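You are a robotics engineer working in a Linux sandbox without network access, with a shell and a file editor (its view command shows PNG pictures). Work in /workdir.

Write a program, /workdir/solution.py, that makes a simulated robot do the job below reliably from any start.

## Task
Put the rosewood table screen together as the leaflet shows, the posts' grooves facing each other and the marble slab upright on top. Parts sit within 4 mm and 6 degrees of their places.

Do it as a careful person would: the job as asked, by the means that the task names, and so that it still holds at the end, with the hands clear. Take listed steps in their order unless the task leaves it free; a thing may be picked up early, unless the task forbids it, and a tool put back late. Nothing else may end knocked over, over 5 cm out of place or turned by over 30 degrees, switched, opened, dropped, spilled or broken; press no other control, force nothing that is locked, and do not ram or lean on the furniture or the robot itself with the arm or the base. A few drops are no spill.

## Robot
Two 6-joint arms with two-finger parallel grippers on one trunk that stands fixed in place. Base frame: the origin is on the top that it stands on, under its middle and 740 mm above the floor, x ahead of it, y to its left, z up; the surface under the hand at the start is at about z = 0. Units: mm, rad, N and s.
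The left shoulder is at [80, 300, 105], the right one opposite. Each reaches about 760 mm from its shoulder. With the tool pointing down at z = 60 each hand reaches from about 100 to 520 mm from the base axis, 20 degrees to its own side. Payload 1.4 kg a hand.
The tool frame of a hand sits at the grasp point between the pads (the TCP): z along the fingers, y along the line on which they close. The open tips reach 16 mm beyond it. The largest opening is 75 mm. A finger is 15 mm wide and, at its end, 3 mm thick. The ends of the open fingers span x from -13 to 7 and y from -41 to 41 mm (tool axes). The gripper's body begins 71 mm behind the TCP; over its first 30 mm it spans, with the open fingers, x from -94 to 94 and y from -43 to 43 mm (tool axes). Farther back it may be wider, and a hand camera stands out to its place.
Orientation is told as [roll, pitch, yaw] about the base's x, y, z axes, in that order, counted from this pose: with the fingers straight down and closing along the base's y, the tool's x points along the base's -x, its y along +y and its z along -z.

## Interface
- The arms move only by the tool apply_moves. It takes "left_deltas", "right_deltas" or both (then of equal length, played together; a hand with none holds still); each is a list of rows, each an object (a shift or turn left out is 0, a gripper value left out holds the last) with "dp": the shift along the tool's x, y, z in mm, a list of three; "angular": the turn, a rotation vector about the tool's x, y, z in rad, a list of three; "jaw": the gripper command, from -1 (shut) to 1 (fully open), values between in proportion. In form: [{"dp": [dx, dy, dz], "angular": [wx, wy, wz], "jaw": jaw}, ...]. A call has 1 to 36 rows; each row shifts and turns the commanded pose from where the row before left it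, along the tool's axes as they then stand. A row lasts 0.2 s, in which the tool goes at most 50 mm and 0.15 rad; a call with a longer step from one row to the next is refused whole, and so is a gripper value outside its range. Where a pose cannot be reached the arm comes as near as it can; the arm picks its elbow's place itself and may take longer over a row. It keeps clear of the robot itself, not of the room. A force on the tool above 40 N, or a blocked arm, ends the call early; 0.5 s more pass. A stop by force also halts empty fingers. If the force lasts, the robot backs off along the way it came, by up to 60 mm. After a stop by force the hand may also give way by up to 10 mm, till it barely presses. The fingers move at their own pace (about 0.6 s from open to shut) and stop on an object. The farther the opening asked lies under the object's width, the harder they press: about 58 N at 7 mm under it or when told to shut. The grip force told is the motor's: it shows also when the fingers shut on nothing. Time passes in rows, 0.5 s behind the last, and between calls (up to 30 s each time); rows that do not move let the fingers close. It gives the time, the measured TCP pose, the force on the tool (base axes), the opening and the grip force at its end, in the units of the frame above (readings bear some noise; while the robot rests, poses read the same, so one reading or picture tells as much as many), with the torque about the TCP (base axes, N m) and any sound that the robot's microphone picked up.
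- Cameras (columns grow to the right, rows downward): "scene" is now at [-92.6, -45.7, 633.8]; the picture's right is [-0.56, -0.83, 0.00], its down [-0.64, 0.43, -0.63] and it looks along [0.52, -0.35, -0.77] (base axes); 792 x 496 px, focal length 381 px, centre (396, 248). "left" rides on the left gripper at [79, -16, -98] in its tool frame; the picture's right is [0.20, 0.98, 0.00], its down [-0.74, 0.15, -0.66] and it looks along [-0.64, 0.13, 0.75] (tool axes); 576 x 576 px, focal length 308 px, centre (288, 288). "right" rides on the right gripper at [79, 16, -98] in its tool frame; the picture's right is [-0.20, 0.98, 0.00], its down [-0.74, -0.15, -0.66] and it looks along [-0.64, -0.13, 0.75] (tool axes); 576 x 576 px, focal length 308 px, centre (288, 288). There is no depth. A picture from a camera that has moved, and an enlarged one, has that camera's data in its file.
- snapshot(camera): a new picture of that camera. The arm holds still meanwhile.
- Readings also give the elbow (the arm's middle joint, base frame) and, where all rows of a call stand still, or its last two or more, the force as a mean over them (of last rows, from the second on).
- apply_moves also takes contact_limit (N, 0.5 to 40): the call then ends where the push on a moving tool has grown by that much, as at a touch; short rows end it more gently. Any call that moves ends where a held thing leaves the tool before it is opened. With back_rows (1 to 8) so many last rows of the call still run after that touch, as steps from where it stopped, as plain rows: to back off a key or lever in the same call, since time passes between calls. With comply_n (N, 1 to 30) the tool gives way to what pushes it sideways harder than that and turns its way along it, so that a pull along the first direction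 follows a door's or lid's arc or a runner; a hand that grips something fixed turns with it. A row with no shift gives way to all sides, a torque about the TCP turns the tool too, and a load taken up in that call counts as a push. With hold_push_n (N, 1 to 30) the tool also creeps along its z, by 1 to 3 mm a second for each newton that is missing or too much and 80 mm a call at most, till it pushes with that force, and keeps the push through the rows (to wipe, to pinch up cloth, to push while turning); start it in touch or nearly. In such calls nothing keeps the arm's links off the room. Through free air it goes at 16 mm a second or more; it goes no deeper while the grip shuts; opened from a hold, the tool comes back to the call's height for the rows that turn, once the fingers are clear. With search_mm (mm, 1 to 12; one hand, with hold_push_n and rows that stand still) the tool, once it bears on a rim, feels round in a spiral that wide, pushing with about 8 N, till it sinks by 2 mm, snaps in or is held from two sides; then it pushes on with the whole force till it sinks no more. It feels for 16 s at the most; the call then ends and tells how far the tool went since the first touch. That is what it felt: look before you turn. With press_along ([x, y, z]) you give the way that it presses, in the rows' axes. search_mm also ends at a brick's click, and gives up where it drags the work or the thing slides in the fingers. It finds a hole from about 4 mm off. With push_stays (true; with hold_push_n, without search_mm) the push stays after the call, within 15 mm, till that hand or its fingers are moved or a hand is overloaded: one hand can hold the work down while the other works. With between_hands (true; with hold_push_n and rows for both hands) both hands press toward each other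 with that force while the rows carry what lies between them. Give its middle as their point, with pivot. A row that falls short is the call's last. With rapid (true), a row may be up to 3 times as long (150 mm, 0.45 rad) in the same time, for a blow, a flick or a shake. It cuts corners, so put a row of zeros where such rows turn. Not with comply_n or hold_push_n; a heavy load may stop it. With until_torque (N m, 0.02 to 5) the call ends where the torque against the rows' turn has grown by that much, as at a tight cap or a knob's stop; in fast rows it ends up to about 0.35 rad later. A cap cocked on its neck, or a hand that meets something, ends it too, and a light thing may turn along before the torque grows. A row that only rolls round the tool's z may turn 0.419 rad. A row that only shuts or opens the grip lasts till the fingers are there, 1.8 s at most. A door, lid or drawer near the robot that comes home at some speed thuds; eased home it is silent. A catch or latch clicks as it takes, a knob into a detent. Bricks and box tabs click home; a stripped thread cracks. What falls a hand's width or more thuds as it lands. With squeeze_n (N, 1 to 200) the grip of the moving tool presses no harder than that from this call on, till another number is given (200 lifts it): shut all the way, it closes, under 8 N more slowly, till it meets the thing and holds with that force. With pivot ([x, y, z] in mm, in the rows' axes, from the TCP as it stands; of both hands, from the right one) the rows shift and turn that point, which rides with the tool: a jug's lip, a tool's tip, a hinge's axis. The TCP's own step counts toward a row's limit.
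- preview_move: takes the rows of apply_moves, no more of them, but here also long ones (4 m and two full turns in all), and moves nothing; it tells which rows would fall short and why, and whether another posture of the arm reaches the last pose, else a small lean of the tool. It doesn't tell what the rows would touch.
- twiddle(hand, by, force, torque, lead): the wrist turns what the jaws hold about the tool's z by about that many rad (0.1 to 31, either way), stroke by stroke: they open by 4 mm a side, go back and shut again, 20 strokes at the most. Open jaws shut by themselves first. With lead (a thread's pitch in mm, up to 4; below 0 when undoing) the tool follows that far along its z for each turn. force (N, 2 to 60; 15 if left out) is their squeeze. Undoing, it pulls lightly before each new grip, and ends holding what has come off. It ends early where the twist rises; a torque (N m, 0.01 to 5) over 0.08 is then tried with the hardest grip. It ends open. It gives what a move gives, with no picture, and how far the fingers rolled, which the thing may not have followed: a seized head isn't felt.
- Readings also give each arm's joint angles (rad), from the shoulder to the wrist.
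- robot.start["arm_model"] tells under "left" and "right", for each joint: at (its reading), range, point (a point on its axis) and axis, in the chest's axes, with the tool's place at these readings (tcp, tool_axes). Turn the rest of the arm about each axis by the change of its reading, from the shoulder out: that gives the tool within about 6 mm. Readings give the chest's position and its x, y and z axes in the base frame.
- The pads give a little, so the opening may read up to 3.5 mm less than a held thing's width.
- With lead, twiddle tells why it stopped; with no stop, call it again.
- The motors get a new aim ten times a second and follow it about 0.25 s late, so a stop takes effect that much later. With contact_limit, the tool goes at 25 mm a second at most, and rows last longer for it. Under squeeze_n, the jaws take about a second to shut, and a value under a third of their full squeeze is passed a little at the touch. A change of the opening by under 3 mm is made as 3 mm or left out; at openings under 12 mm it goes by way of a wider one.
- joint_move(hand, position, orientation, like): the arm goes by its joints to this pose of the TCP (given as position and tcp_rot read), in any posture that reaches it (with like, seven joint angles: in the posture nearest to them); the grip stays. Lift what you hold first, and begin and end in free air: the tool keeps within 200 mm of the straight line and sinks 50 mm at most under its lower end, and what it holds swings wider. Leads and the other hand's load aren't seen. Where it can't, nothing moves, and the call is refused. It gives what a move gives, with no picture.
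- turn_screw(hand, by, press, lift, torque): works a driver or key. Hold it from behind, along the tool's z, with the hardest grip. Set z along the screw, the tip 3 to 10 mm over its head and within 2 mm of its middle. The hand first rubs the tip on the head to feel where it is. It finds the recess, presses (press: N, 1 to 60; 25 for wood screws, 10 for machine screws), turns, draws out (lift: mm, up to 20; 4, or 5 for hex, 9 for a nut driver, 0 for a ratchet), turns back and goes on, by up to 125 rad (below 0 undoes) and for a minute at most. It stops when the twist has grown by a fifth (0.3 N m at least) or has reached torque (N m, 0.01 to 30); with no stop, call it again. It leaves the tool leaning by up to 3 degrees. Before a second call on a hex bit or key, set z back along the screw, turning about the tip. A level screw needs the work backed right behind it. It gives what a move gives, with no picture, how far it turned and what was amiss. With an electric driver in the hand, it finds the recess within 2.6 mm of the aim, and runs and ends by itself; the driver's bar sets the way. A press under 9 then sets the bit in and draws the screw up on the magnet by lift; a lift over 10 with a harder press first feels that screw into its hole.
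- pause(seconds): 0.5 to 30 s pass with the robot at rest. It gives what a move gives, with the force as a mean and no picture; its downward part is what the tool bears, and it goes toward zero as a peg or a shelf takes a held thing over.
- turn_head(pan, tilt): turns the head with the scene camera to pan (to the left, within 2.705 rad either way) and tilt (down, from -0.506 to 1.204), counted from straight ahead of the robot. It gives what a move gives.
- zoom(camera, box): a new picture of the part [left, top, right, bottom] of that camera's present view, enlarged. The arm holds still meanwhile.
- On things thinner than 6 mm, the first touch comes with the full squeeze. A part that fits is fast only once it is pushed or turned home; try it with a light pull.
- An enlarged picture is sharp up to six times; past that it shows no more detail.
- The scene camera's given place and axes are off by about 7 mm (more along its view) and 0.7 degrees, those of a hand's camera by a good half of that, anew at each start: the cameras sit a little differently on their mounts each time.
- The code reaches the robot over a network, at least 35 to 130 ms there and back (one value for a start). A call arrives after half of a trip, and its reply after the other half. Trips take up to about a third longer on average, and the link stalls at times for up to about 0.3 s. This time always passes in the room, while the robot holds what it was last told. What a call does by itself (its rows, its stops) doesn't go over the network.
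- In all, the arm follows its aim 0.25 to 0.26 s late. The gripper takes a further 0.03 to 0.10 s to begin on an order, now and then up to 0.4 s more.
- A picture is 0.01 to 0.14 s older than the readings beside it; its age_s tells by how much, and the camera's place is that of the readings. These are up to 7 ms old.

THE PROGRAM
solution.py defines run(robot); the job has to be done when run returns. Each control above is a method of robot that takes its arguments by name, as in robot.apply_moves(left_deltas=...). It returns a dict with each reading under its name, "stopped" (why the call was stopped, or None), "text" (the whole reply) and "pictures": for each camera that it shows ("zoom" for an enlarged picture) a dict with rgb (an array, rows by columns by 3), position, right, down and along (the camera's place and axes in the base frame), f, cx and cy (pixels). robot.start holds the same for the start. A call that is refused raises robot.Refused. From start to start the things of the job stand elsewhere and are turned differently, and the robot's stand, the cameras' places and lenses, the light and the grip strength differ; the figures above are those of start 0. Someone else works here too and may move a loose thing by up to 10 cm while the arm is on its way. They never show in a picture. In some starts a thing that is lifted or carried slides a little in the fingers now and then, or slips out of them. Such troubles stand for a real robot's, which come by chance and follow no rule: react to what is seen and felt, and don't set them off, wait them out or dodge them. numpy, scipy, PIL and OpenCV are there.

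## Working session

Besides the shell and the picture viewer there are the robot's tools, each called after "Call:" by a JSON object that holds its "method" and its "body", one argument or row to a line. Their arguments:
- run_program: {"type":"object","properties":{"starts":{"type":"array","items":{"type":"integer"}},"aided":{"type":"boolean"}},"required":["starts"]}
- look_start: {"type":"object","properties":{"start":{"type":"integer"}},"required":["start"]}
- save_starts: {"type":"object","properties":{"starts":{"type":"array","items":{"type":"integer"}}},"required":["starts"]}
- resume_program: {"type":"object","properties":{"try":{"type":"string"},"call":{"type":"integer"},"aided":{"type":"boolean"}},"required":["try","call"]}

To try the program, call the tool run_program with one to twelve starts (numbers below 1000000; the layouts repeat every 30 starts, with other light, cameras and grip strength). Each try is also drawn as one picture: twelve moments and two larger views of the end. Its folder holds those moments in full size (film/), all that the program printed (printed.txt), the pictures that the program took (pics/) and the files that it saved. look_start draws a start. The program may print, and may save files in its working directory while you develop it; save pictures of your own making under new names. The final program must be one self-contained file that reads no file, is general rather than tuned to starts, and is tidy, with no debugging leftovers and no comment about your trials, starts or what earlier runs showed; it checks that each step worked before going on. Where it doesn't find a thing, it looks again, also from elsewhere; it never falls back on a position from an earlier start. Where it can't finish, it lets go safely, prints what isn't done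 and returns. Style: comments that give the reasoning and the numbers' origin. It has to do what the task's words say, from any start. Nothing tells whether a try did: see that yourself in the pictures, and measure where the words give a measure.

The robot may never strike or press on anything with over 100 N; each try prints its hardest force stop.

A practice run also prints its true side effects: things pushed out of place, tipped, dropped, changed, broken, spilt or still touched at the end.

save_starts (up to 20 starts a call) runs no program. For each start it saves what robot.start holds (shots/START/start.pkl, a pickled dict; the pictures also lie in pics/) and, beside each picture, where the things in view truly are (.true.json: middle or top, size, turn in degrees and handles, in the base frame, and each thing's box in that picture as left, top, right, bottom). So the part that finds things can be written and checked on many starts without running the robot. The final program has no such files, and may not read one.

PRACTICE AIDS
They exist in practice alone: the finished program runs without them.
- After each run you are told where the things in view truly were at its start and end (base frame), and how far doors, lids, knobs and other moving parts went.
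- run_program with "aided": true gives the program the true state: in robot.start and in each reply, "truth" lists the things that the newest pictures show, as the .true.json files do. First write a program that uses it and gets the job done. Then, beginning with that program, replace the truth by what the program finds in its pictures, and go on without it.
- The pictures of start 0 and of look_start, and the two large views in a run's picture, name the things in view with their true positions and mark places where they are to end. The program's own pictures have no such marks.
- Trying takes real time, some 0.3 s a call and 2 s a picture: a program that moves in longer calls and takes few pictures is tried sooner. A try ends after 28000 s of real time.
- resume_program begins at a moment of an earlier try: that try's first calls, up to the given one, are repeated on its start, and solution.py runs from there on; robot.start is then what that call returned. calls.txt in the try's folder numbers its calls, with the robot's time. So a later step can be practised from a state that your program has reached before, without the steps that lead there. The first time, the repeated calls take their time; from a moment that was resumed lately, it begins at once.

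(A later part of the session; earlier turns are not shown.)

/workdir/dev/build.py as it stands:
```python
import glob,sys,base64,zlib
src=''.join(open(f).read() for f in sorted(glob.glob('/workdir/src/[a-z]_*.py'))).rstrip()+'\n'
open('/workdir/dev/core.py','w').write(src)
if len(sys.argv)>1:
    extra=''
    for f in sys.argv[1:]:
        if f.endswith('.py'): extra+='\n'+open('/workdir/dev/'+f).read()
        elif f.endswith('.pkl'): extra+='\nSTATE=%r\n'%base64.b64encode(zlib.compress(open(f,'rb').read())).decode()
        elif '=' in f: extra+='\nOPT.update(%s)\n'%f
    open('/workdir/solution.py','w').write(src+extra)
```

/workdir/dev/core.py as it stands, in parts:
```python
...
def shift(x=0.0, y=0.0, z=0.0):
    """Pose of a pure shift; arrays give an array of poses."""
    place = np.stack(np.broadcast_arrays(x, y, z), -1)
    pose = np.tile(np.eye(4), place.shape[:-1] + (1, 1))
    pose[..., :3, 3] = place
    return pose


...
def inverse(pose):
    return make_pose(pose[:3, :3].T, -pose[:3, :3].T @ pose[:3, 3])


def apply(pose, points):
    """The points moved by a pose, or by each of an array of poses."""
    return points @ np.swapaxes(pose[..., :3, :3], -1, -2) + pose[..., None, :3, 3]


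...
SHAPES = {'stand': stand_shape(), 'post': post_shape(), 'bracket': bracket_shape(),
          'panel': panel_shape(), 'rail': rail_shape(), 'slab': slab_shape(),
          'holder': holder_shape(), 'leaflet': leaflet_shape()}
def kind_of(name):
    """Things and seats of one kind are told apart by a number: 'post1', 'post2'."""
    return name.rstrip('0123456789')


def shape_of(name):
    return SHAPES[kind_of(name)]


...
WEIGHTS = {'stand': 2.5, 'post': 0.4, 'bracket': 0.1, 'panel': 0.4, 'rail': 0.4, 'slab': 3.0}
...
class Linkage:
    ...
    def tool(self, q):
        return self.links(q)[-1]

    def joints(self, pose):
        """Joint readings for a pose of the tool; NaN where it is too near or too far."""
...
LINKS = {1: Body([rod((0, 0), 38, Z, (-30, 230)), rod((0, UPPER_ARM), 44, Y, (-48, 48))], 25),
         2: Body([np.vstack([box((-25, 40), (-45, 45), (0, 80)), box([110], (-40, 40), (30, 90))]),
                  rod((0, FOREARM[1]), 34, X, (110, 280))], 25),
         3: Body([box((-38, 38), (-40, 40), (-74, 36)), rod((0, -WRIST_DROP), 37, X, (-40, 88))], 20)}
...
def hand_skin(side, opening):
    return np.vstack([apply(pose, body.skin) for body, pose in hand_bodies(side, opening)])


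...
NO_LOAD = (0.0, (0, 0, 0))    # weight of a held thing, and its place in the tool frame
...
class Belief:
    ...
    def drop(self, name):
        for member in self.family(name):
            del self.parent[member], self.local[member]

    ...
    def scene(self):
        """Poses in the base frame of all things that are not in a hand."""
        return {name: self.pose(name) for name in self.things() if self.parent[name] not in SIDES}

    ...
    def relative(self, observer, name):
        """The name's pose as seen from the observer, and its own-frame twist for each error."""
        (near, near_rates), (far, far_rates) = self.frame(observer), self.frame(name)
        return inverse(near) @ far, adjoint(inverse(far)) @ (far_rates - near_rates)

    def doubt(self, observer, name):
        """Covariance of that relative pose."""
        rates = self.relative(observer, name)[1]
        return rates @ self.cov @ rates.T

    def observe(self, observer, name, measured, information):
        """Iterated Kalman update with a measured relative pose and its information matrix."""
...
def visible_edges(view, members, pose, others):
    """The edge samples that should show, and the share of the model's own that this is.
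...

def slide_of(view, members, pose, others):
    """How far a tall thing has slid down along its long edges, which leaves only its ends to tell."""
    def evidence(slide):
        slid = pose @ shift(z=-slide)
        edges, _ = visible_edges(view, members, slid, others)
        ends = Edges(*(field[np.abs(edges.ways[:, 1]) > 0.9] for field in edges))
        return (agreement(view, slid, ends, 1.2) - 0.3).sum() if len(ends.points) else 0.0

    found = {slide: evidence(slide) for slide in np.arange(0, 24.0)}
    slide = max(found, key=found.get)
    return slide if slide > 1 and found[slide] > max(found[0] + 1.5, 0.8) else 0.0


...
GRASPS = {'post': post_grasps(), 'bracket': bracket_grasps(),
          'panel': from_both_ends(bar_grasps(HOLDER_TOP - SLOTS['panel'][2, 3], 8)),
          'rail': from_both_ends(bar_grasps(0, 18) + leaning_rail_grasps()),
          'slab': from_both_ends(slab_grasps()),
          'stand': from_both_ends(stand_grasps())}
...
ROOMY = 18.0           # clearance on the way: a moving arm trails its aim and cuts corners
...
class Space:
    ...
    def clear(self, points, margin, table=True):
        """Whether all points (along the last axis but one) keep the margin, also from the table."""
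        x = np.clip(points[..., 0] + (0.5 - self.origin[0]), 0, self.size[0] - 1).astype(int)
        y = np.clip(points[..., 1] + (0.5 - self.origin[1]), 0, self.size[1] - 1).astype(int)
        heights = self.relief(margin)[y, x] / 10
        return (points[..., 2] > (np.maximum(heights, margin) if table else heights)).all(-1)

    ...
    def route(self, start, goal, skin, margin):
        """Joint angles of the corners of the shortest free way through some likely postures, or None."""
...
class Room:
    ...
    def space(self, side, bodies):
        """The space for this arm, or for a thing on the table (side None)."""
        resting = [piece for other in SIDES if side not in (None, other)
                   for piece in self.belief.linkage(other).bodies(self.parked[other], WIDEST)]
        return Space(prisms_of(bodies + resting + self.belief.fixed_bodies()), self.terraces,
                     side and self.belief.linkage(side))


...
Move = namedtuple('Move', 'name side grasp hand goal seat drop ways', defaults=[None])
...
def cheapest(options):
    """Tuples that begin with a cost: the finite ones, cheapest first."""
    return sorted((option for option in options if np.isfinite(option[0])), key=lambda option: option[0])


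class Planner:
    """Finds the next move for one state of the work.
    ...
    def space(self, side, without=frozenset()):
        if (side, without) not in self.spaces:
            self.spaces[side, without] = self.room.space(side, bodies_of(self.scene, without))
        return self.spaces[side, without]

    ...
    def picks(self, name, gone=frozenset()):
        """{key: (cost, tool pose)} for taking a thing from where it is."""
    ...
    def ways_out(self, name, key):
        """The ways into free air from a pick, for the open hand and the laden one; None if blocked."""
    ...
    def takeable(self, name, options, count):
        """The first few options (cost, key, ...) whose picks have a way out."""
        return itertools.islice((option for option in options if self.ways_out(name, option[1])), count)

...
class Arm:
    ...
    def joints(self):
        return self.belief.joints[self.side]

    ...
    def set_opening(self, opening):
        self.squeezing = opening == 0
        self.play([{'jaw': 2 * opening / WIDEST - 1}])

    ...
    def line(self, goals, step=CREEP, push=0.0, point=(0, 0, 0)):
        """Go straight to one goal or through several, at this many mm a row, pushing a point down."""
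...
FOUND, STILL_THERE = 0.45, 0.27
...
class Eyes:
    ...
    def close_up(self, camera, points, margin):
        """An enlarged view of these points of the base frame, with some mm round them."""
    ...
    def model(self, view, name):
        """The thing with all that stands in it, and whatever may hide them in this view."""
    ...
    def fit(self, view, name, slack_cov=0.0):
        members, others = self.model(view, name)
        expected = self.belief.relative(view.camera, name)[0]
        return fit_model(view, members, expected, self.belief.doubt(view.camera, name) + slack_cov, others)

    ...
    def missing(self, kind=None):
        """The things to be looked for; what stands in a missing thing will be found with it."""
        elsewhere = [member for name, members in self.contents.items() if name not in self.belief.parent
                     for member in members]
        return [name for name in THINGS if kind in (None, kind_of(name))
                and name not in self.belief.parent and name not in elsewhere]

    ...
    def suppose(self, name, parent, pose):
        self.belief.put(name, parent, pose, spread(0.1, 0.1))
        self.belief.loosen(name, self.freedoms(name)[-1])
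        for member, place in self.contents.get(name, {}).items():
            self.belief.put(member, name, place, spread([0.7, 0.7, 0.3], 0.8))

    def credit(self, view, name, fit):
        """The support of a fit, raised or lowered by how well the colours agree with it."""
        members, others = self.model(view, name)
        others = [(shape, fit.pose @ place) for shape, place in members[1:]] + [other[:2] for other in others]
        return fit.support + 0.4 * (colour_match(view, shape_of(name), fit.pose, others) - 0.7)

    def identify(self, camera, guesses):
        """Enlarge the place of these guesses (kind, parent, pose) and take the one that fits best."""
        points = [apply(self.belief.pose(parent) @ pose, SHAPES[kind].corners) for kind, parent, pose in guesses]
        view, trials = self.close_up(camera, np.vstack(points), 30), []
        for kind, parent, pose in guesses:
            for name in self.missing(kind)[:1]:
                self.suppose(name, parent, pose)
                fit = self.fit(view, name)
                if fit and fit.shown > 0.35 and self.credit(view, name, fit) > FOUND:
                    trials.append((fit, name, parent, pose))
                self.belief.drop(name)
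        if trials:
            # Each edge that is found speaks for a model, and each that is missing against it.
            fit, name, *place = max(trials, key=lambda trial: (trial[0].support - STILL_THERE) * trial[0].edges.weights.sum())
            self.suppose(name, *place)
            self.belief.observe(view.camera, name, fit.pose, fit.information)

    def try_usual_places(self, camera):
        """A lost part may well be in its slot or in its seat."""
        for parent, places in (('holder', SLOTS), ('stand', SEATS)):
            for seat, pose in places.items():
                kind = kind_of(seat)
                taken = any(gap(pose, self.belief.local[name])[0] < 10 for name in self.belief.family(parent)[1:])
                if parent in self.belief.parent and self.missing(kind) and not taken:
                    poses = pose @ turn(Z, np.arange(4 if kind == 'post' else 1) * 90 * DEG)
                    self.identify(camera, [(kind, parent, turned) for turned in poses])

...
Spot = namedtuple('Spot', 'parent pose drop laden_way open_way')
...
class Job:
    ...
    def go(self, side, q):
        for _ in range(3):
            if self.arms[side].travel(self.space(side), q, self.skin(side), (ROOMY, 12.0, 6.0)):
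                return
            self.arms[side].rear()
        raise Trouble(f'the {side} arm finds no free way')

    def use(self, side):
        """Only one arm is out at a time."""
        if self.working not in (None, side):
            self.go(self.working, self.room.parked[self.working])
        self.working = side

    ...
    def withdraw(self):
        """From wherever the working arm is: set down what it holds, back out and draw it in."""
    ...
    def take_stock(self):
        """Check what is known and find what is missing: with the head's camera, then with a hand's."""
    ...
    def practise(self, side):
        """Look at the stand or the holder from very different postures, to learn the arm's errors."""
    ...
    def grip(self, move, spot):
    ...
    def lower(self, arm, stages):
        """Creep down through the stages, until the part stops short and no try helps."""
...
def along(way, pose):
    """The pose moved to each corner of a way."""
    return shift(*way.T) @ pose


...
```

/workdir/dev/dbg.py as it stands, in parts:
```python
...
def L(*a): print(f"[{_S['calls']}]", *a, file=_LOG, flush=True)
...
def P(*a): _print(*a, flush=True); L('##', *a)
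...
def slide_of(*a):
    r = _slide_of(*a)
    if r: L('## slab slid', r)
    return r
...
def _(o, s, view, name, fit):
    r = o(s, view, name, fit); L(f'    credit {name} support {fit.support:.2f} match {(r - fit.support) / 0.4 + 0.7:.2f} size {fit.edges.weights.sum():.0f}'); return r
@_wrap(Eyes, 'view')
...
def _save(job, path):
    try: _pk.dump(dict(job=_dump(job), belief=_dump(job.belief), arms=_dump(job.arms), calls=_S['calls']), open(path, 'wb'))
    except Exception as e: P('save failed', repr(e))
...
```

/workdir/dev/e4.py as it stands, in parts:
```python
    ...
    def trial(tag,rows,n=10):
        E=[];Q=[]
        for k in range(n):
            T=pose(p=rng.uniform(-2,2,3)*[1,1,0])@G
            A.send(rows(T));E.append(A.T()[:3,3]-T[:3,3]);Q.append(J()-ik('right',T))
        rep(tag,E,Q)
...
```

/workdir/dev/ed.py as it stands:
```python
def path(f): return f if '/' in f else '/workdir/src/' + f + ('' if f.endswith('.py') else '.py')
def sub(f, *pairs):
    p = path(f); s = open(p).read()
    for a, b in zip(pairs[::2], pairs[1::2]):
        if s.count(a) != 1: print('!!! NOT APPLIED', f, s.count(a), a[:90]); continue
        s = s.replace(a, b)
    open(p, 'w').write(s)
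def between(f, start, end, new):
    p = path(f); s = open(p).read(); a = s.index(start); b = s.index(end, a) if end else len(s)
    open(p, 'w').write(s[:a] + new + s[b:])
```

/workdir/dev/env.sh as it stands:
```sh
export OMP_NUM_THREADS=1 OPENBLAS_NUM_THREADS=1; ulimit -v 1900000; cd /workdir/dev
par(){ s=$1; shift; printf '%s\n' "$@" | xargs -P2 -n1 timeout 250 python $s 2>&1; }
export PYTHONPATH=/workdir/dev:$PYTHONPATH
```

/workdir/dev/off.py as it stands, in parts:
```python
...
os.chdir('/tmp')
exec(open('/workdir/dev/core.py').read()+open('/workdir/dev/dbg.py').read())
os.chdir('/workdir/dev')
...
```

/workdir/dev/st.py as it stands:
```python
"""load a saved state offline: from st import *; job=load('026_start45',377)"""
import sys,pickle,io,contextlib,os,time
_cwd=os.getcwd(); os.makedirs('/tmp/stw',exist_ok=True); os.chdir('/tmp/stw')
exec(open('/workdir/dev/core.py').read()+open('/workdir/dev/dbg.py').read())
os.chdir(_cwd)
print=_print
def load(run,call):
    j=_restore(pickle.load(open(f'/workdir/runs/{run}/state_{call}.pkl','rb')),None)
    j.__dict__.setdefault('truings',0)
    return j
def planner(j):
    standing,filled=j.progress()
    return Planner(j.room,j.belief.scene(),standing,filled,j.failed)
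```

```bash
cd /workdir/dev; . ./env.sh; python - <<'E'
from ed import *
sub('e_vision', '''def slide_of(view, members, pose, others):
    """How far a tall thing has slid down along its long edges, which leaves only its ends to tell."""
    def evidence(slide):
        slid = pose @ shift(z=-slide)
        edges, _ = visible_edges(view, members, slid, others)''', '''def slide_of(view, shape, pose):
    """How far a tall thing has slid down along its long edges, which leaves only its ends to tell."""
    def evidence(slide):
        slid = pose @ shift(z=-slide)
        edges, _ = visible_edges(view, [(shape, np.eye(4))], slid, [])''')
sub('i_eyes', '''            members, others = self.model(view, name)
            if slide := slide_of(view, members, self.belief.relative(view.camera, name)[0], others):''',
'''            if slide := slide_of(view, SHAPES[name], self.belief.relative(view.camera, name)[0]):''')
between('i_eyes', '    def credit(self', '    def try_usual_places', '''    def credit(self, view, name, fit):
        """How strongly edges and colours speak for a fit; 0 if they leave doubt."""
        members, others = self.model(view, name)
        others = [(shape, fit.pose @ place) for shape, place in members[1:]] + [other[:2] for other in others]
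        match = colour_match(view, shape_of(name), fit.pose, others)
        # A true fit matches by 0.7 or more, except for the leaflet, which is printed all over.
        if fit.support + 0.4 * (match - 0.7) < FOUND or match < 0.4 and kind_of(name) != 'leaflet':
            return 0.0
        # Each edge that is found speaks for a model, and each that is missing against it.
        # A post that is taken end for end has nearly as many, but its match is 0.1 lower.
        return (fit.support - STILL_THERE) * fit.edges.weights.sum() + 200 * match

    def identify(self, camera, guesses):
        """Enlarge the place of these guesses (kind, parent, pose) and take the one that fits best."""
        points = [apply(self.belief.pose(parent) @ pose, SHAPES[kind].corners) for kind, parent, pose in guesses]
        view, trials = self.close_up(camera, np.vstack(points), 30), []
        for kind, parent, pose in guesses:
            for name in self.missing(kind)[:1]:
                self.suppose(name, parent, pose)
                fit = self.fit(view, name)
                if fit and fit.shown > 0.35 and (credit := self.credit(view, name, fit)):
                    trials.append((credit, fit, name, parent, pose))
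                self.belief.drop(name)
        if trials:
            _, fit, name, *place = max(trials, key=lambda trial: trial[0])
            self.suppose(name, *place)
            self.belief.observe(view.camera, name, fit.pose, fit.information)

''')
sub('/workdir/dev/dbg.py', '''    r = o(s, view, name, fit); L(f'    credit {name} support {fit.support:.2f} match {(r - fit.support) / 0.4 + 0.7:.2f} size {fit.edges.weights.sum():.0f}'); return r''',
'''    r = o(s, view, name, fit); L(f'    credit {name} support {fit.support:.2f} match {_S["match"]:.2f} size {fit.edges.weights.sum():.0f} -> {r:.0f}'); return r
_colour_match = colour_match
def colour_match(*a):
    _S['match'] = _colour_match(*a); return _S['match']''')
E
python build.py; grep -H "STOP" ../runs/0*/log.txt | cut -c1-220 | grep -v "force" | head -30
```

```text
../runs/019_start1/log.txt:[408] ## STOP apply_moves stopped in row 4 (right hand): the held thing left the tool; the commanded pose is now the measured one
../runs/022_start15/log.txt:[83] ## STOP apply_moves stopped in row 1 (right hand): the held thing left the tool; the commanded pose is now the measured one
../runs/023_start7/log.txt:[84] ## STOP apply_moves stopped in row 9 (right hand): the held thing left the tool; the commanded pose is now the measured one
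../runs/023_start7/log.txt:[390] ## STOP apply_moves stopped in row 7 (right hand): the held thing left the tool; the commanded pose is now the measured one
../runs/025_start35/log.txt:[418] ## STOP apply_moves stopped in row 2 (right hand): the held thing left the tool; the commanded pose is now the measured one
../runs/025_start35/log.txt:[444] ## STOP apply_moves stopped in row 9 (right hand): the held thing left the tool; the commanded pose is now the measured one
../runs/026_start47/log.txt:[58] ## STOP apply_moves stopped in row 10 (right hand): the held thing left the tool; the commanded pose is now the measured one
../runs/026_start47/log.txt:[209] ## STOP apply_moves stopped in row 6 (right hand): the held thing left the tool; the commanded pose is now the measured one
```

```bash
cd /workdir/dev; . ./env.sh; for x in "019_start1 408" "022_start15 83" "023_start7 84" "023_start7 390" "025_start35 418" "025_start35 444" "026_start47 58" "026_start47 209"; do set -- $x; echo "== $1 $2"; awk -F'[][]' -v a=$(($2-14)) -v b=$(($2+1)) '$2+0>=a && $2+0<=b' ../runs/$1/log.txt | grep -E "plan|jaw|line to|STOP|swing" | cut -c1-130 | tail -6; grep -E "^ *($(($2-2))|$(($2-1))|$2) " ../runs/$1/calls.txt | cut -c1-80; done; cat ../runs/026_start47/printed.txt | tail -20
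```

```text
== 019_start1 408
[403]    line to [225.8  28.6  44.2] miss [-0.6 -0.5  1. ] F [1.2 3.2 0.6] w 20.2
[404]    jaw 0.0 -> 7.0
[405]    line to [225.   28.3  70.4] miss [3.6 3.3 9.4] F [ 0.7 -0.1 -1.5] w 7.0
[406]    line to [203.4  32.6 103.8] miss [ 3.7  3.3 10.6] F [ 0.2 -0.5 -1. ] w 7.0
[408] ## STOP apply_moves stopped in row 4 (right hand): the held thing left the tool; the commanded pose is now the measured one
[409]    jaw 12.0 -> 12.0
406 685.8 s apply_moves
407 685.9 s zoom
408 687.5 s apply_moves
== 022_start15 83
[79]    line to [ 308.2 -188.9   35. ] miss [ 0.3 -0.3  0.1] F [-0.4  0.4  0.8] w 34.0
[80]    line to [ 308.2 -188.9   23. ] miss [-0.1 -0.5  0.9] F [-0.6 -0.4  1.9] w 34.0
[81]    jaw 0.0 -> 17.0
[82]    line to [ 307.9 -188.6   47.7] miss [0.8 1.2 1.1] F [-0.2  0.  -1.2] w 18.1
[83] ## STOP apply_moves stopped in row 1 (right hand): the held thing left the tool; the commanded pose is now the measured one
[84]    jaw 12.0 -> 11.8
81 122.2 s apply_moves
82 124.8 s apply_moves
83 125.4 s apply_moves
== 023_start7 84
[79]    line to [ 274.4 -242.2   47.4] miss [-0.3  0.4 -0. ] F [-0.5 -0.9  1.2] w 33.7
[81]    line to [ 274.7 -242.3   37.4] miss [-1.2 -0.1  0.1] F [0.  0.2 1.5] w 33.7
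[82]    line to [ 274.7 -242.3   25.4] miss [ 0.1 -0.2  0.5] F [-0.1  0.   1.3] w 33.7
[83]    jaw 0.0 -> 17.7
[84] ## STOP apply_moves stopped in row 9 (right hand): the held thing left the tool; the commanded pose is now the measured one
[85]    jaw 12.0 -> 11.9
82 128.5 s apply_moves
83 129.4 s apply_moves
84 131.6 s apply_moves
== 023_start7 390
[385]    line to [152.5  49.5  79.3] miss [0.8 0.1 0. ] F [0.8 0.3 1.1] w 40.1
[387]    line to [152.8  49.4  69.3] miss [-0.5  0.2  1.1] F [0.5 0.3 0.7] w 40.1
[388]    line to [152.8  49.4  57.3] miss [-0.2  0.  -0.5] F [ 0.3 -0.6  0.5] w 40.1
[389]    jaw 0.0 -> 24.1
[390] ## STOP apply_moves stopped in row 7 (right hand): the held thing left the tool; the commanded pose is now the measured one
[391]    jaw 12.0 -> 11.9
388 571.0 s apply_moves
389 572.0 s apply_moves
390 573.9 s apply_moves
== 025_start35 418
[414]    line to [ 339.5 -267.1   33. ] miss [0.  0.5 0. ] F [ 0.5 -0.4  0.4] w 34.0
[415]    line to [ 339.5 -267.1   21. ] miss [-0.1  0.4  0.4] F [ 0.5 -1.   2.4] w 34.0
[416]    jaw 0.0 -> 17.1
[417]    line to [ 339.1 -267.5   45.9] miss [ 1.2 -0.1  1.5] F [-2.5  0.5 -1.5] w 17.1
[418] ## STOP apply_moves stopped in row 2 (right hand): the held thing left the tool; the commanded pose is now the measured one
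[419]    jaw 12.0 -> 12.0
416 624.9 s apply_moves
417 627.4 s apply_moves
418 628.5 s apply_moves
== 025_start35 444
[439]    line to [ 338.3 -266.6   43.3] miss [ 0.4 -0.   0.1] F [0.  0.2 0.5] w 34.0
[441]    line to [ 338.4 -266.6   33.3] miss [ 0.5 -0.7  0.7] F [-0.2 -0.2  1.8] w 34.0
[442]    line to [ 338.4 -266.6   21.3] miss [0.9 0.2 0.2] F [0.4 0.3 1.7] w 34.0
[443]    jaw 0.0 -> 17.1
[444] ## STOP apply_moves stopped in row 9 (right hand): the held thing left the tool; the commanded pose is now the measured one
[445]    jaw 12.0 -> 12.0
442 652.2 s apply_moves
443 653.2 s apply_moves
444 655.3 s apply_moves
== 026_start47 58
[53]    line to [ 425.1 -474.4   42.2] miss [2.  0.1 1. ] F [0.2 0.  0.9] w 34.2
[55]    line to [ 425.2 -474.4   32.2] miss [ 0.7 -0.2  1.8] F [ 0.8 -0.2  1.3] w 34.2
[56]    line to [ 425.2 -474.4   20.2] miss [ 0.7  0.4 -0. ] F [0.7 0.4 1.1] w 34.2
[57]    jaw 0.0 -> 17.1
[58] ## STOP apply_moves stopped in row 10 (right hand): the held thing left the tool; the commanded pose is now the measured one
[59]    jaw 12.0 -> 12.0
56 88.5 s apply_moves
57 89.4 s apply_moves
58 92.2 s apply_moves
== 026_start47 209
[204]    line to [ 286.3 -476.6   23.5] miss [-0.4 -0.3  1. ] F [0.  0.3 0.4] w 36.3
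[205]    jaw 0.0 -> 19.3
[206]    line to [ 286.7 -476.3   48.6] miss [-0.1 -0.9 -0.1] F [ 0.2 -0.7 -0.7] w 19.3
[207]    line to [ 286.7 -476.3   72.6] miss [ 0.1 -1.1  0.7] F [ 0.2 -0.3 -1.2] w 19.3
[209] ## STOP apply_moves stopped in row 6 (right hand): the held thing left the tool; the commanded pose is now the measured one
[210]    jaw 12.0 -> 12.0
207 303.2 s apply_moves
208 303.3 s zoom
209 305.5 s apply_moves
c58 Trouble: the right arm was stopped in row 10 (right hand): the held thing left the tool; the commanded pose is now the measured one.
c209 Trouble: the right arm was stopped in row 6 (right hand): the held thing left the tool; the commanded pose is now the measured one.
c378 The bracket2 does not go home.
c398 Trouble: a pose is out of reach of the right arm.
c419 The bracket2 does not go home.
c419 Trouble: the bracket2 can be put nowhere.
c536 Trouble: the left arm finds no free way.
c539 Trouble: the left arm finds no free way.
c542 Trouble: the left arm finds no free way.
c545 Trouble: the left arm finds no free way.
c548 Trouble: the left arm finds no free way.
c551 Trouble: the left arm finds no free way.
c554 Trouble: the left arm finds no free way.
c557 Trouble: the left arm finds no free way.
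c560 Trouble: the left arm finds no free way.
c563 Trouble: the left arm finds no free way.
c563 Not done: bracket1, bracket2, panel, rail, slab.
sdr> rlr> rlr> sdr> p2r p1r p1r** p1r* b1r* b2r******** b3r> b3r b4l> b4l>
end calls 563 pics 176 real 817s sim 850s
```

```bash
cd /workdir/dev; . ./env.sh; cat > x2.py <<'E'

def _work(s):
    rnd = np.random.default_rng(int(s.robot.start['right_position'][0] * 100))
    s.withdraw(); s.take_stock(); shots = []
    for name in ['post1', 'rail', 'bracket1', 'bracket4', 'bracket2', 'post2', 'bracket3', 'panel', 'slab']:
      try:
        for _ in range(2):
            pl = Planner(s.room, s.belief.scene(), {}, set(), [])
            opts = cheapest((c + 6 * (k[0] not in s.practised), k) for k, (c, _) in pl.picks(name).items())
            key = next(iter(pl.takeable(name, opts, 1)), [0, None])[1]
            if key is None: break
            s.use(key[0])
            if key[0] in s.practised: break
            s.practise(key[0])
        if key is None: P('no pick', name); continue
        side, grasp = key[0], GRASPS[kind_of(name)][key[1]]; b = s.belief; arm = s.arms[side]
        move = Move(name, side, grasp, pl.picks(name)[key][1], None, None, 0, pl.ways_out(name, key))
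        origin = b.parent[name]
        src = Spot(origin, inverse(b.pose(origin)) @ move.hand @ inverse(grasp.pose), 0, *move.ways[1::-1])
        s.grip(move, src)
        b.load[side] = WEIGHTS[kind_of(name)], b.local[name][:3] @ [*shape_of(name).centre, 1]
        start = arm.pose(); lifted = shift(z=26) @ start; arm.line([start, lifted]); far = rnd.random() < 0.45 and name != 'slab'
        if far: arm.line(along(src.laden_way, lifted), 8.0); arm.line(shift(*rnd.uniform(-20, 20, 2), 20) @ arm.pose(), 10)
        at = b.pose(name); arm.set_opening(grasp.width + 5); b.load[side] = NO_LOAD
        s.robot.pause(seconds=1.0)
        b.drop(name); arm.line(shift(z=60) @ arm.pose(), 8); s.go(side, s.room.parked[side]); s.working = None
        v = s.eyes.close_up('scene', at[None, :3, 3] * [1, 1, 0] + [0, 0, 20], 130)
        im = cv2.resize((255 * (v.rgb / 255) ** 0.7).astype(np.uint8), (396, 248), interpolation=cv2.INTER_AREA)
        cv2.putText(im, f'{name} far{int(far)} h{at[2, 3]:.0f}', (3, 14), 0, 0.5, (255, 255, 0), 1); shots.append(im)
        P(name, 'far', far, 'at', at[:3, 3], [(t.get('name'), t) for t in _S['truth'] or [] if 0][:1])
        _pk.dump(_S['truth'], open(f'truth_{name}.pkl', 'wb')); _save(s, f"state_{_S['calls']}.pkl")
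      except Trouble as e:
        P('T', name, e); s.withdraw()
    shots += [0 * shots[0]] * (9 - len(shots))
    cv2.imwrite('drops.png', np.vstack([np.hstack(shots[k:k + 3]) for k in (0, 3, 6)])[..., ::-1])
Job.work = _work
E
cat dbg.py x2.py > dbgx.py; python build.py dbgx.py maxtroubles=9
```

```text
(no output)
```

Call:
{"method": "run_program", "body": {
  "starts": [3,8,12,20],
  "aided": true
}}

```text
start 3: the program ran to its end; ended at 259 s after 175 calls; force stops 0; side effects: none; picture: runs/027_start3/film.png
truly, at the start (base frame, mm): screen stand middle [277.0, 34.0, 14.0], turned -122.0 degrees; grooved post middle [159.0, -185.0, 9.0], turned 122.0 degrees; grooved post middle [256.0, -196.0, 9.0], turned 91.0 degrees; carved bracket middle [266.0, 318.0, 46.0], turned -171.0 degrees; carved bracket middle [272.0, 278.0, 46.0], turned -171.0 degrees; carved bracket middle [279.0, 239.0, 46.0], turned -171.0 degrees; carved bracket middle [285.0, 200.0, 46.0], turned -171.0 degrees; carved panel middle [323.0, 266.0, 25.0], turned -81.0 degrees; cross rail middle [348.0, -186.0, 8.0], turned 62.0 degrees; marble slab middle [368.0, 274.0, 89.0], turned -81.0 degrees; slotted holder middle [319.0, 266.0, 11.0], turned -81.0 degrees; small block middle [338.0, 460.0, 11.0], turned -76.0 degrees; small block middle [188.0, 489.0, 11.0], turned -102.0 degrees; leaflet middle [545.0, 31.0, 133.0], turned -82.0 degrees; small block middle [256.0, 557.0, 11.0], turned -87.0 degrees; large cap block middle [363.0, 610.0, 18.0], turned -82.0 degrees
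truly, at the end (base frame, mm): screen stand middle [277.0, 34.0, 14.0], turned -122.0 degrees; grooved post middle [149.0, -195.0, 9.0], turned 122.0 degrees; grooved post middle [254.0, -196.0, 9.0], turned 91.0 degrees; carved bracket middle [267.0, 319.0, 46.0], turned -173.0 degrees; carved bracket middle [272.0, 278.0, 46.0], turned -171.0 degrees; carved bracket middle [278.0, 239.0, 46.0], turned -170.0 degrees; carved bracket middle [301.0, 231.0, 38.0], turned 141.0 degrees; carved panel middle [322.0, 266.0, 25.0], turned -81.0 degrees; cross rail middle [345.0, -187.0, 8.0], turned 63.0 degrees; marble slab middle [368.0, 274.0, 89.0], turned -81.0 degrees; slotted holder middle [319.0, 266.0, 11.0], turned -81.0 degrees; small block middle [338.0, 460.0, 11.0], turned -76.0 degrees; small block middle [256.0, 489.0, 11.0], turned -99.0 degrees; small block middle [188.0, 489.0, 11.0], turned -102.0 degrees; small block middle [328.0, 525.0, 11.0], turned 10.0 degrees; small block middle [256.0, 557.0, 11.0], turned -87.0 degrees
post1 far False at [ 254.8 -139.6   35. ] []
rail far False at [ 347.2 -184.4   26.3] []
bracket1 far True at [286.9 197.8  83. ] []
bracket4 far False at [267.  318.1  46.4] []
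bracket2 far False at [278.9 241.   45.3] []
T post2 the right arm finds no free way
c175 Trouble: the right arm finds no free way.
c175 Not done: post1, post2, bracket1, bracket2, bracket3, bracket4, panel, rail, slab.

end calls 175 pics 45 real 194s sim 259s

start 8: the program ran to its end; ended at 131 s after 96 calls; force stops 0; side effects: none; picture: runs/027_start8/film.png
truly, at the start (base frame, mm): screen stand middle [273.0, -202.0, 14.0], turned 74.0 degrees; grooved post middle [174.0, -445.0, 9.0], turned 62.0 degrees; grooved post middle [390.0, -440.0, 9.0], turned 94.0 degrees; carved bracket middle [306.0, 103.0, 46.0], turned -178.0 degrees; carved bracket middle [307.0, 63.0, 46.0], turned -178.0 degrees; carved bracket middle [308.0, 23.0, 46.0], turned -178.0 degrees; carved bracket middle [309.0, -17.0, 46.0], turned -178.0 degrees; carved panel middle [355.0, 44.0, 25.0], turned -88.0 degrees; cross rail middle [116.0, -108.0, 8.0], turned -68.0 degrees; marble slab middle [401.0, 46.0, 89.0], turned -88.0 degrees; small block middle [378.0, 275.0, 11.0], turned 10.0 degrees; large cap block middle [413.0, 360.0, 18.0], turned -82.0 degrees; leaflet middle [532.0, -305.0, 133.0], turned -89.0 degrees; small block middle [388.0, 210.0, 11.0], turned -76.0 degrees; small block middle [306.0, 307.0, 11.0], turned -87.0 degrees; small block middle [306.0, 239.0, 11.0], turned -99.0 degrees
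truly, at the end (base frame, mm): screen stand middle [273.0, -202.0, 14.0], turned 74.0 degrees; grooved post middle [174.0, -445.0, 9.0], turned 62.0 degrees; carved bracket middle [306.0, 103.0, 46.0], turned -178.0 degrees; carved bracket middle [307.0, 63.0, 46.0], turned -178.0 degrees; carved bracket middle [308.0, 23.0, 46.0], turned -178.0 degrees; carved bracket middle [309.0, -17.0, 46.0], turned -178.0 degrees; carved panel middle [355.0, 44.0, 25.0], turned -88.0 degrees; cross rail middle [96.0, -108.0, 8.0], turned -68.0 degrees; marble slab middle [401.0, 46.0, 89.0], turned -88.0 degrees; small block middle [306.0, 307.0, 11.0], turned -87.0 degrees; small block middle [238.0, 307.0, 11.0], turned 5.0 degrees; small block middle [306.0, 239.0, 11.0], turned -99.0 degrees; small block middle [306.0, 375.0, 11.0], turned -6.0 degrees; small block middle [238.0, 239.0, 11.0], turned -102.0 degrees; small block middle [378.0, 275.0, 11.0], turned 10.0 degrees; small block middle [238.0, 375.0, 11.0], turned -83.0 degrees
post1 far False at [ 378.1 -387.2   35.1] []
T rail the right arm finds no free way
c96 Trouble: the right arm finds no free way.
c96 Not done: post1, post2, bracket1, bracket2, bracket3, bracket4, panel, rail, slab.

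end calls 96 pics 32 real 104s sim 131s

start 12: the program ran to its end; ended at 354 s after 239 calls; force stops 0; side effects: none; picture: runs/027_start12/film.png
truly, at the start (base frame, mm): screen stand middle [270.0, -301.0, 14.0], turned -59.0 degrees; grooved post middle [91.0, -466.0, 9.0], turned 80.0 degrees; grooved post middle [322.0, -556.0, 9.0], turned 85.0 degrees; carved bracket middle [160.0, 7.0, 46.0], turned 178.0 degrees; carved bracket middle [158.0, -33.0, 46.0], turned 178.0 degrees; carved bracket middle [157.0, -73.0, 46.0], turned 178.0 degrees; carved bracket middle [155.0, -113.0, 46.0], turned 178.0 degrees; carved panel middle [206.0, -55.0, 25.0], turned -92.0 degrees; cross rail middle [415.0, -354.0, 8.0], turned -98.0 degrees; marble slab middle [251.0, -56.0, 89.0], turned -92.0 degrees; large cap block middle [413.0, 260.0, 18.0], turned -82.0 degrees; small block middle [306.0, 275.0, 11.0], turned -6.0 degrees; column plinth middle [328.0, 400.0, 69.0], turned -90.0 degrees; small block middle [378.0, 175.0, 11.0], turned 10.0 degrees; small block middle [306.0, 207.0, 11.0], turned -87.0 degrees; small block middle [238.0, 275.0, 11.0], turned -83.0 degrees
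truly, at the end (base frame, mm): screen stand middle [270.0, -301.0, 14.0], turned -59.0 degrees; grooved post middle [312.0, -539.0, 9.0], turned 84.0 degrees; carved bracket middle [154.0, 20.0, 60.0], turned 177.0 degrees; carved bracket middle [158.0, -33.0, 46.0], turned 177.0 degrees; carved bracket middle [169.0, -100.0, 37.0], turned -116.0 degrees; carved bracket middle [155.0, -113.0, 46.0], turned 174.0 degrees; carved panel middle [205.0, -54.0, 25.0], turned -92.0 degrees; cross rail middle [416.0, -355.0, 8.0], turned -99.0 degrees; marble slab middle [250.0, -58.0, 89.0], turned -92.0 degrees; column plinth middle [328.0, 400.0, 69.0], turned -90.0 degrees; small block middle [306.0, 275.0, 11.0], turned -6.0 degrees; small block middle [238.0, 275.0, 11.0], turned -83.0 degrees; small block middle [306.0, 207.0, 11.0], turned -87.0 degrees; small block middle [238.0, 207.0, 11.0], turned 5.0 degrees; large cap block middle [413.0, 260.0, 18.0], turned -82.0 degrees; small block middle [378.0, 175.0, 11.0], turned 10.0 degrees
post1 far True at [ 307.5 -489.1   63.1] []
rail far False at [ 406.1 -355.2   25.2] []
bracket1 far False at [ 143.6 -113.1   45.4] []
T bracket4 a pose is out of reach of the right arm
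T bracket2 a pose is out of reach of the right arm
post2 far False at [  89.  -413.8   34.1] []
bracket3 far False at [147.2 -32.1  46.3] []
T panel the grip on the panel is 0 mm wide
slab far False at [241.7 -54.9  28.9] []
c239 Not done: post1, post2, bracket1, bracket2, bracket3, bracket4, panel, rail, slab.

end calls 239 pics 69 real 289s sim 354s

start 20: the program ran to its end; ended at 308 s after 217 calls; force stops 0; side effects: none; picture: runs/027_start20/film.png
truly, at the start (base frame, mm): screen stand middle [357.0, -204.0, 14.0], turned 91.0 degrees; grooved post middle [162.0, -416.0, 9.0], turned 76.0 degrees; grooved post middle [250.0, -424.0, 9.0], turned 67.0 degrees; carved bracket middle [310.0, 91.0, 46.0], turned 169.0 degrees; carved bracket middle [302.0, 52.0, 46.0], turned 169.0 degrees; carved bracket middle [295.0, 12.0, 46.0], turned 169.0 degrees; carved bracket middle [287.0, -27.0, 46.0], turned 169.0 degrees; carved panel middle [345.0, 23.0, 25.0], turned -101.0 degrees; cross rail middle [414.0, -426.0, 8.0], turned -99.0 degrees; marble slab middle [391.0, 14.0, 89.0], turned -101.0 degrees; small block middle [378.0, 275.0, 11.0], turned 10.0 degrees; large cap block middle [413.0, 360.0, 18.0], turned -82.0 degrees; small block middle [388.0, 210.0, 11.0], turned -76.0 degrees; small block middle [306.0, 307.0, 11.0], turned -87.0 degrees; small block middle [306.0, 239.0, 11.0], turned -99.0 degrees; small block middle [306.0, 375.0, 11.0], turned -6.0 degrees
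truly, at the end (base frame, mm): screen stand middle [357.0, -204.0, 14.0], turned 91.0 degrees; grooved post middle [149.0, -409.0, 9.0], turned 73.0 degrees; grooved post middle [248.0, -422.0, 9.0], turned 59.0 degrees; carved bracket middle [310.0, 89.0, 46.0], turned 170.0 degrees; carved bracket middle [236.0, 22.0, 4.0], turned 173.0 degrees; carved bracket middle [309.0, 26.0, 37.0], turned 90.0 degrees; carved bracket middle [290.0, -29.0, 46.0], turned 168.0 degrees; carved panel middle [347.0, 21.0, 25.0], turned -100.0 degrees; cross rail middle [401.0, -435.0, 8.0], turned -101.0 degrees; marble slab middle [392.0, 13.0, 89.0], turned -100.0 degrees; small block middle [306.0, 307.0, 11.0], turned -87.0 degrees; small block middle [306.0, 239.0, 11.0], turned -99.0 degrees; small block middle [238.0, 239.0, 11.0], turned -102.0 degrees; small block middle [378.0, 275.0, 11.0], turned 10.0 degrees; small block middle [388.0, 210.0, 11.0], turned -76.0 degrees; leaflet middle [573.0, -216.0, 133.0], turned -90.0 degrees
post1 far False at [ 268.9 -375.3   35.7] []
rail far True at [ 398.8 -437.5   52.9] []
bracket1 far False at [285.  -27.   46.1] []
bracket4 far False at [307.4  88.3  45.6] []
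bracket2 far False at [291.5  11.8  44.9] []
T post2 a pose is out of reach of the right arm
bracket3 far True at [311.5  35.5  81.8] []
panel far False at [346.4  21.1  30. ] []
slab far False at [390.5  13.2  31.2] []
c217 Not done: post1, post2, bracket1, bracket2, bracket3, bracket4, panel, rail, slab.

end calls 217 pics 57 real 245s sim 308s
```

```bash
cd /workdir/dev; . ./env.sh; awk -F'[][]' '$2+0>=76' ../runs/027_start8/log.txt | cut -c1-170 | head -30; echo; awk -F'[][]' '$2+0>=152' ../runs/027_start3/log.txt | cut -c1-170 | head -20; python - <<'E'
import cv2,numpy as np
a=[cv2.imread(f'/workdir/runs/027_start{s}/drops.png') for s in (12,20)]
cv2.imwrite('/tmp/a.png',np.vstack([x for x in a if x is not None]))
E
```

```text
[76]    jaw 34 -> 34.4
[78]    swing right [1.4, -0.05, 2.19, 1.21, -0.13, 0.56] err mrad [ 1.7 -2.6  1.   0.2 -3.7 -0.9]
[79]   fit 35 c79 r rail True 0.86/0.88 sh0.70 f 668 [-0.2 -0.1  0.1 -0.   0.   0.1]
[80]    line to [ 129.  -149.9   45.1] miss [ 0.1 -0.8 -0.2] F [ 0.2 -0.3  1.2] w 34.4
[81]   fit 36 c81 r rail True 0.83/0.84 sh0.65 f 643 [-0.2  0.2 -0.1  0.   0.   0.1]
[82]    line to [ 128.9 -150.    35.1] miss [ 0.6 -0.2 -0.3] F [ 1.  -0.1  1.6] w 34.4
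[82]     learn miss [ 0.6 -0.2 -0.3] lead [0. 0. 0. 0. 0. 0.]
[82]    settled [ 0.6 -0.2 -0.3] rot [-0.1 -0.1  0.2] F [ 1.  -0.1  1.6]
[83]    line to [ 128.9 -150.    23.1] miss [ 0.7 -0.1  0.6] F [0.7 0.3 1.2] w 34.4
[84]    jaw 0.0 -> 16.9
[85]    line to [ 128.5 -149.9   48.3] miss [-0.6  1.5  0.6] F [-0.2  0.3 -1.2] w 16.9
[86]    line to [ 128.5 -149.9   56.3] miss [-0.5  1.3  0.6] F [-0.5 -0.3 -1.1] w 16.9
[87]    line to [ 109.3 -147.7   75.7] miss [ 0.2  1.9 -0.2] F [-0.4 -2.9 -2.4] w 16.9
[88]    jaw 23 -> 22.9
[90]    line to [ 109.  -149.4  136.1] miss [0.  1.5 0.9] F [ 0.  -0.2 -1.8] w 22.9
[93] ## T rail the right arm finds no free way
[96] ## c96 Trouble: the right arm finds no free way.
[96] ## c96 Not done: post1, post2, bracket1, bracket2, bracket3, bracket4, panel, rail, slab.
[96] ##
[96] ## end calls 96 pics 32 real 104s sim 131s

[152]    swing left [-0.0, -0.35, 1.4, 1.4, 0.0, 0.0] err mrad [-5.5 -0.7 -4.6  0.5  4.8  4.3]
[153] ## bracket2 far False at [278.9 241.   45.3] []
[154]    jaw 36 -> 36.3
[156]    swing right [0.17, -0.36, 2.52, 1.16, 0.49, -1.14] err mrad [-1.4  8.8  0.1 -1.3  3.4 -1.6]
[157]   fit 62 c157 r post2 True 0.67/0.67 sh0.97 f 555 [ 0.9  0.6 -0.6  0.1 -0.1 -0.1]
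[158]    line to [ 152.  -170.    46.4] miss [ 1.5 -0.6  0.4] F [-0.9 -1.3  0.6] w 36.3
[159]   fit 63 c159 r post2 True 0.68/0.67 sh0.85 f 513 [ 0.2 -0.  -0.2 -0.  -0.1 -0. ]
[160]    line to [ 151.9 -169.8   36.4] miss [-0.2 -1.4  0.1] F [1.4 0.3 0.9] w 36.3
[160]     learn miss [-0.2 -1.4  0.1] lead [0. 0. 0. 0. 0. 0.]
[161]    line to [ 151.9 -169.8   36.4] miss [ 0.   0.4 -0.4] F [-0.7  0.5  1.1] w 36.3
[161]     learn miss [ 0.   0.4 -0.4] lead [-10.9  -3.5   2.1   3.8  -0.3  10.6]
[161]    settled [ 0.   0.4 -0.4] rot [-0.1 -0.1 -0. ] F [-0.7  0.5  1.1]
[162]    line to [ 151.9 -169.8   24.4] miss [-0.6  0.3 -0.2] F [-0.5  0.9  0.9] w 36.3
[163]    jaw 0.0 -> 19.1
[164]    line to [ 151.6 -169.8   50.4] miss [ 1.8  2.2 -0.5] F [-1.3  1.1 -0.9] w 19.1
[165]    line to [ 151.6 -169.8   58.4] miss [2.  1.7 0.9] F [ 1.4  0.6 -2.1] w 19.1
[166]    line to [ 143.8 -178.9   77.5] miss [2.  1.5 0.9] F [ 0.9  0.9 -1.1] w 19.1
[167]    jaw 25 -> 25.4
[169]    line to [ 142.4 -181.2  137.8] miss [0.4 0.4 2. ] F [ 0.7  0.6 -0.5] w 25.4
[172] ## T post2 the right arm finds no free way
```

View /tmp/a.png

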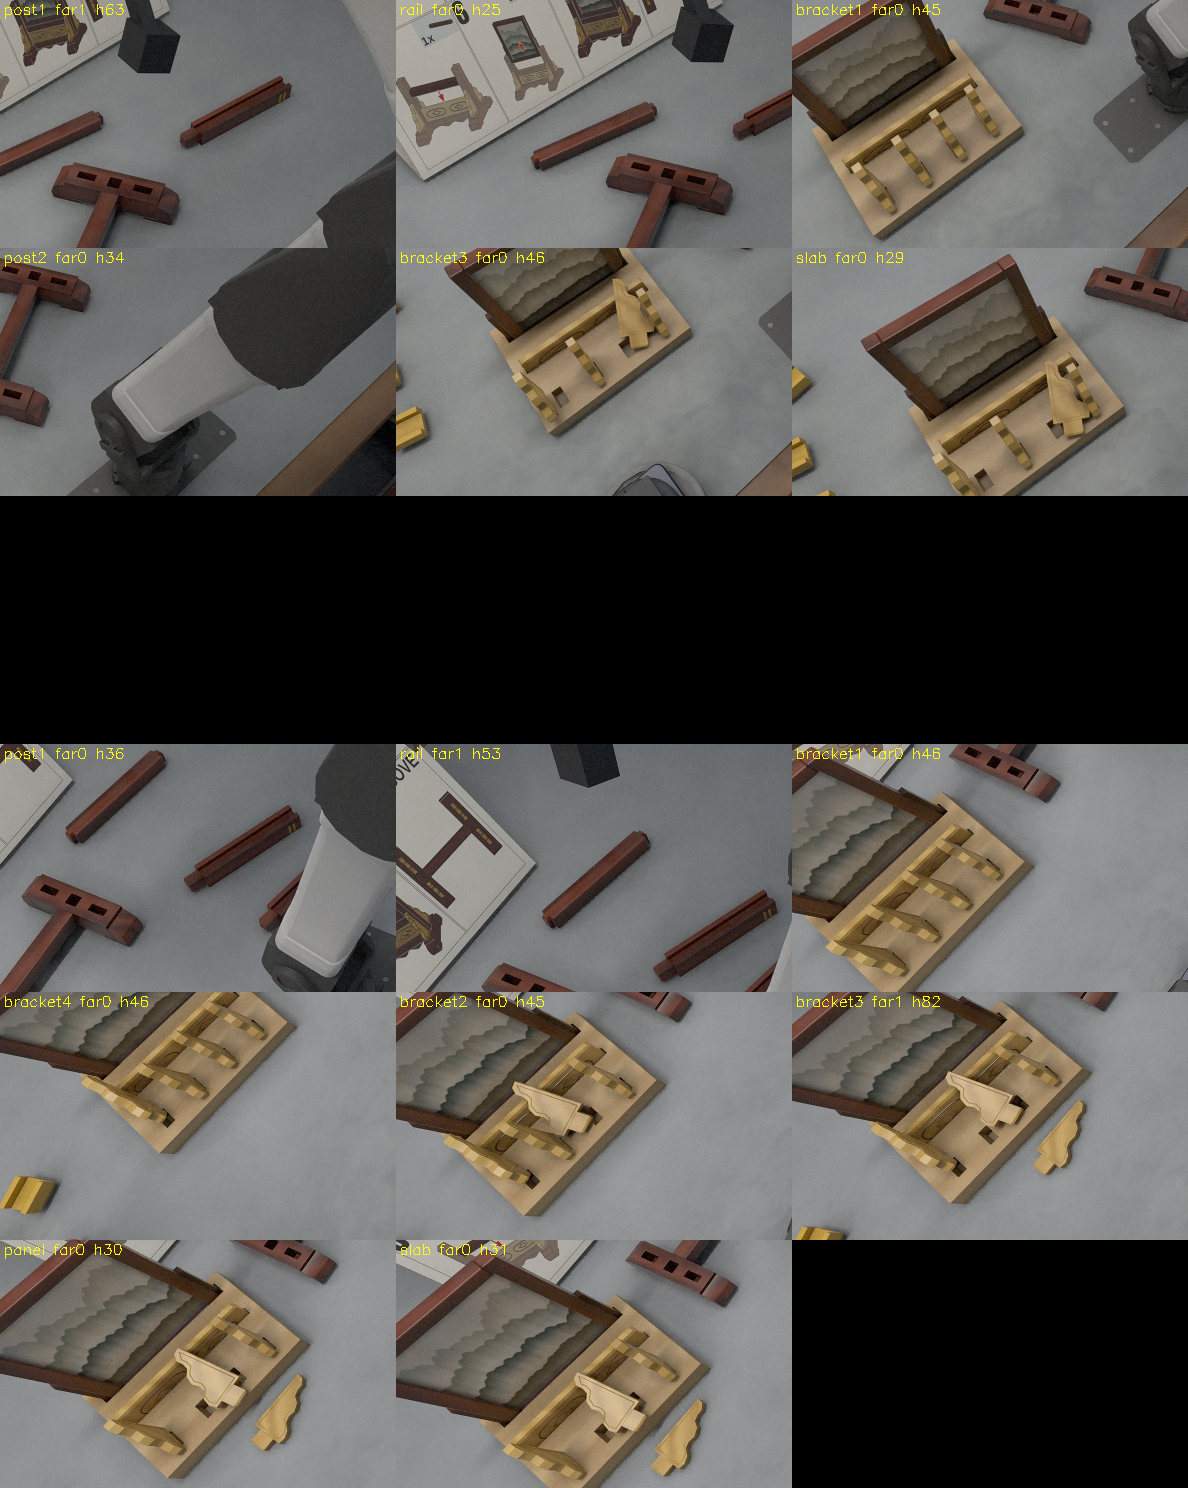

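```bash
cd /workdir/dev; . ./env.sh; ls ../runs/027_start8/*.pkl ../runs/027_start3/state*; cat > d3.py <<'E'
from st import *
j=load('027_start8',int(sys.argv[1]))
side='right'; sp=j.space(side); arm=sp.arm
q0=np.array([1.4, -0.05, 2.19, 1.21, -0.13, 0.56]); T=arm.tool(q0); print(T)
T[:3,3]=[109,-149.4,136.1]; q=arm.joints(T); print(q.round(2).tolist())
skin=hand_skin(side,23); goal=j.room.parked[side]
def why(q,m):
    links=arm.links(q); out=[]
    for nm,pts,mm in (('hand',apply(links[-1],skin),m),('l2',apply(links[2],LINKS[2].skin[::3]),max(m,ROOMY)),('l3',apply(links[3],LINKS[3].skin[::3]),max(m,ROOMY))):
        bad=~sp.clear(pts[:,None],mm)
        if bad.any(): out.append((nm,int(bad.sum()),pts[bad].mean(0).round().tolist()))
    return out
for k in range(4):
    qq=q-[0,.12*k,0,0,0,0]
    print(k,[bool(sp.route(qq,goal,skin,m)) for m in (18.,12.,6.)],why(qq,6.0))
for qq in np.linspace(q,goal,12): print(qq.round(2).tolist(),why(qq,12.0))
print(why(goal,18.))
print(j.room.limits.round())
E
python d3.py $(ls ../runs/027_start8/state_* | sed 's/.*state_//; s/.pkl//' | sort -n | tail -1)
```

```text
../runs/027_start3/state_120.pkl
../runs/027_start3/state_136.pkl
../runs/027_start3/state_153.pkl
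../runs/027_start3/state_61.pkl
../runs/027_start3/state_78.pkl
../runs/027_start8/obs.pkl
../runs/027_start8/ov.pkl
../runs/027_start8/state_75.pkl
../runs/027_start8/truth_post1.pkl
[[   0.4   -0.9    0.1  129. ]
 [  -0.9   -0.4   -0.3 -154.7]
 [   0.3    0.    -1.    64.5]
 [   0.     0.     0.     1. ]]
[1.48, -0.09, 1.94, 1.51, -0.11, 0.48]
0 [False, False, False] [('l3', 2, [40.0, -27.0, 274.0])]
1 [False, False, False] []
2 [True, True, True] []
3 [True, True, True] []
[1.48, -0.09, 1.94, 1.51, -0.11, 0.48] [('l3', 2, [40.0, -27.0, 274.0])]
[1.35, -0.11, 1.89, 1.5, -0.1, 0.43] []
[1.22, -0.14, 1.84, 1.49, -0.09, 0.39] []
[1.08, -0.16, 1.79, 1.48, -0.08, 0.35] []
[0.95, -0.18, 1.74, 1.47, -0.07, 0.3] []
[0.81, -0.21, 1.69, 1.46, -0.06, 0.26] []
[0.68, -0.23, 1.64, 1.45, -0.05, 0.22] []
[0.54, -0.26, 1.59, 1.44, -0.04, 0.17] []
[0.41, -0.28, 1.55, 1.43, -0.03, 0.13] []
[0.28, -0.3, 1.5, 1.42, -0.02, 0.09] []
[0.14, -0.33, 1.45, 1.41, -0.01, 0.04] []
[0.01, -0.35, 1.4, 1.4, 0.0, 0.0] []
[]
[[ 616. -520.]
 [ 611. -100.]
 [ 586.  130.]
 [ 562.  330.]
 [ 560.  341.]
 [ 553.  351.]
 [ 514.  387.]
 [ 504.  394.]
 [ 142.  499.]
 [  60.  515.]
 [ -22.  499.]
 [ -92.  452.]
 [-139.  382.]
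 [-155.  300.]
 [-155. -300.]
 [-139. -382.]
 [ -34. -567.]
 [   3. -623.]
 [  58. -659.]
 [  71. -666.]
 [  76. -669.]
 [ 141. -682.]
 [ 440. -690.]
 [ 446. -690.]
 [ 511. -677.]
 [ 566. -640.]
 [ 603. -585.]]
```

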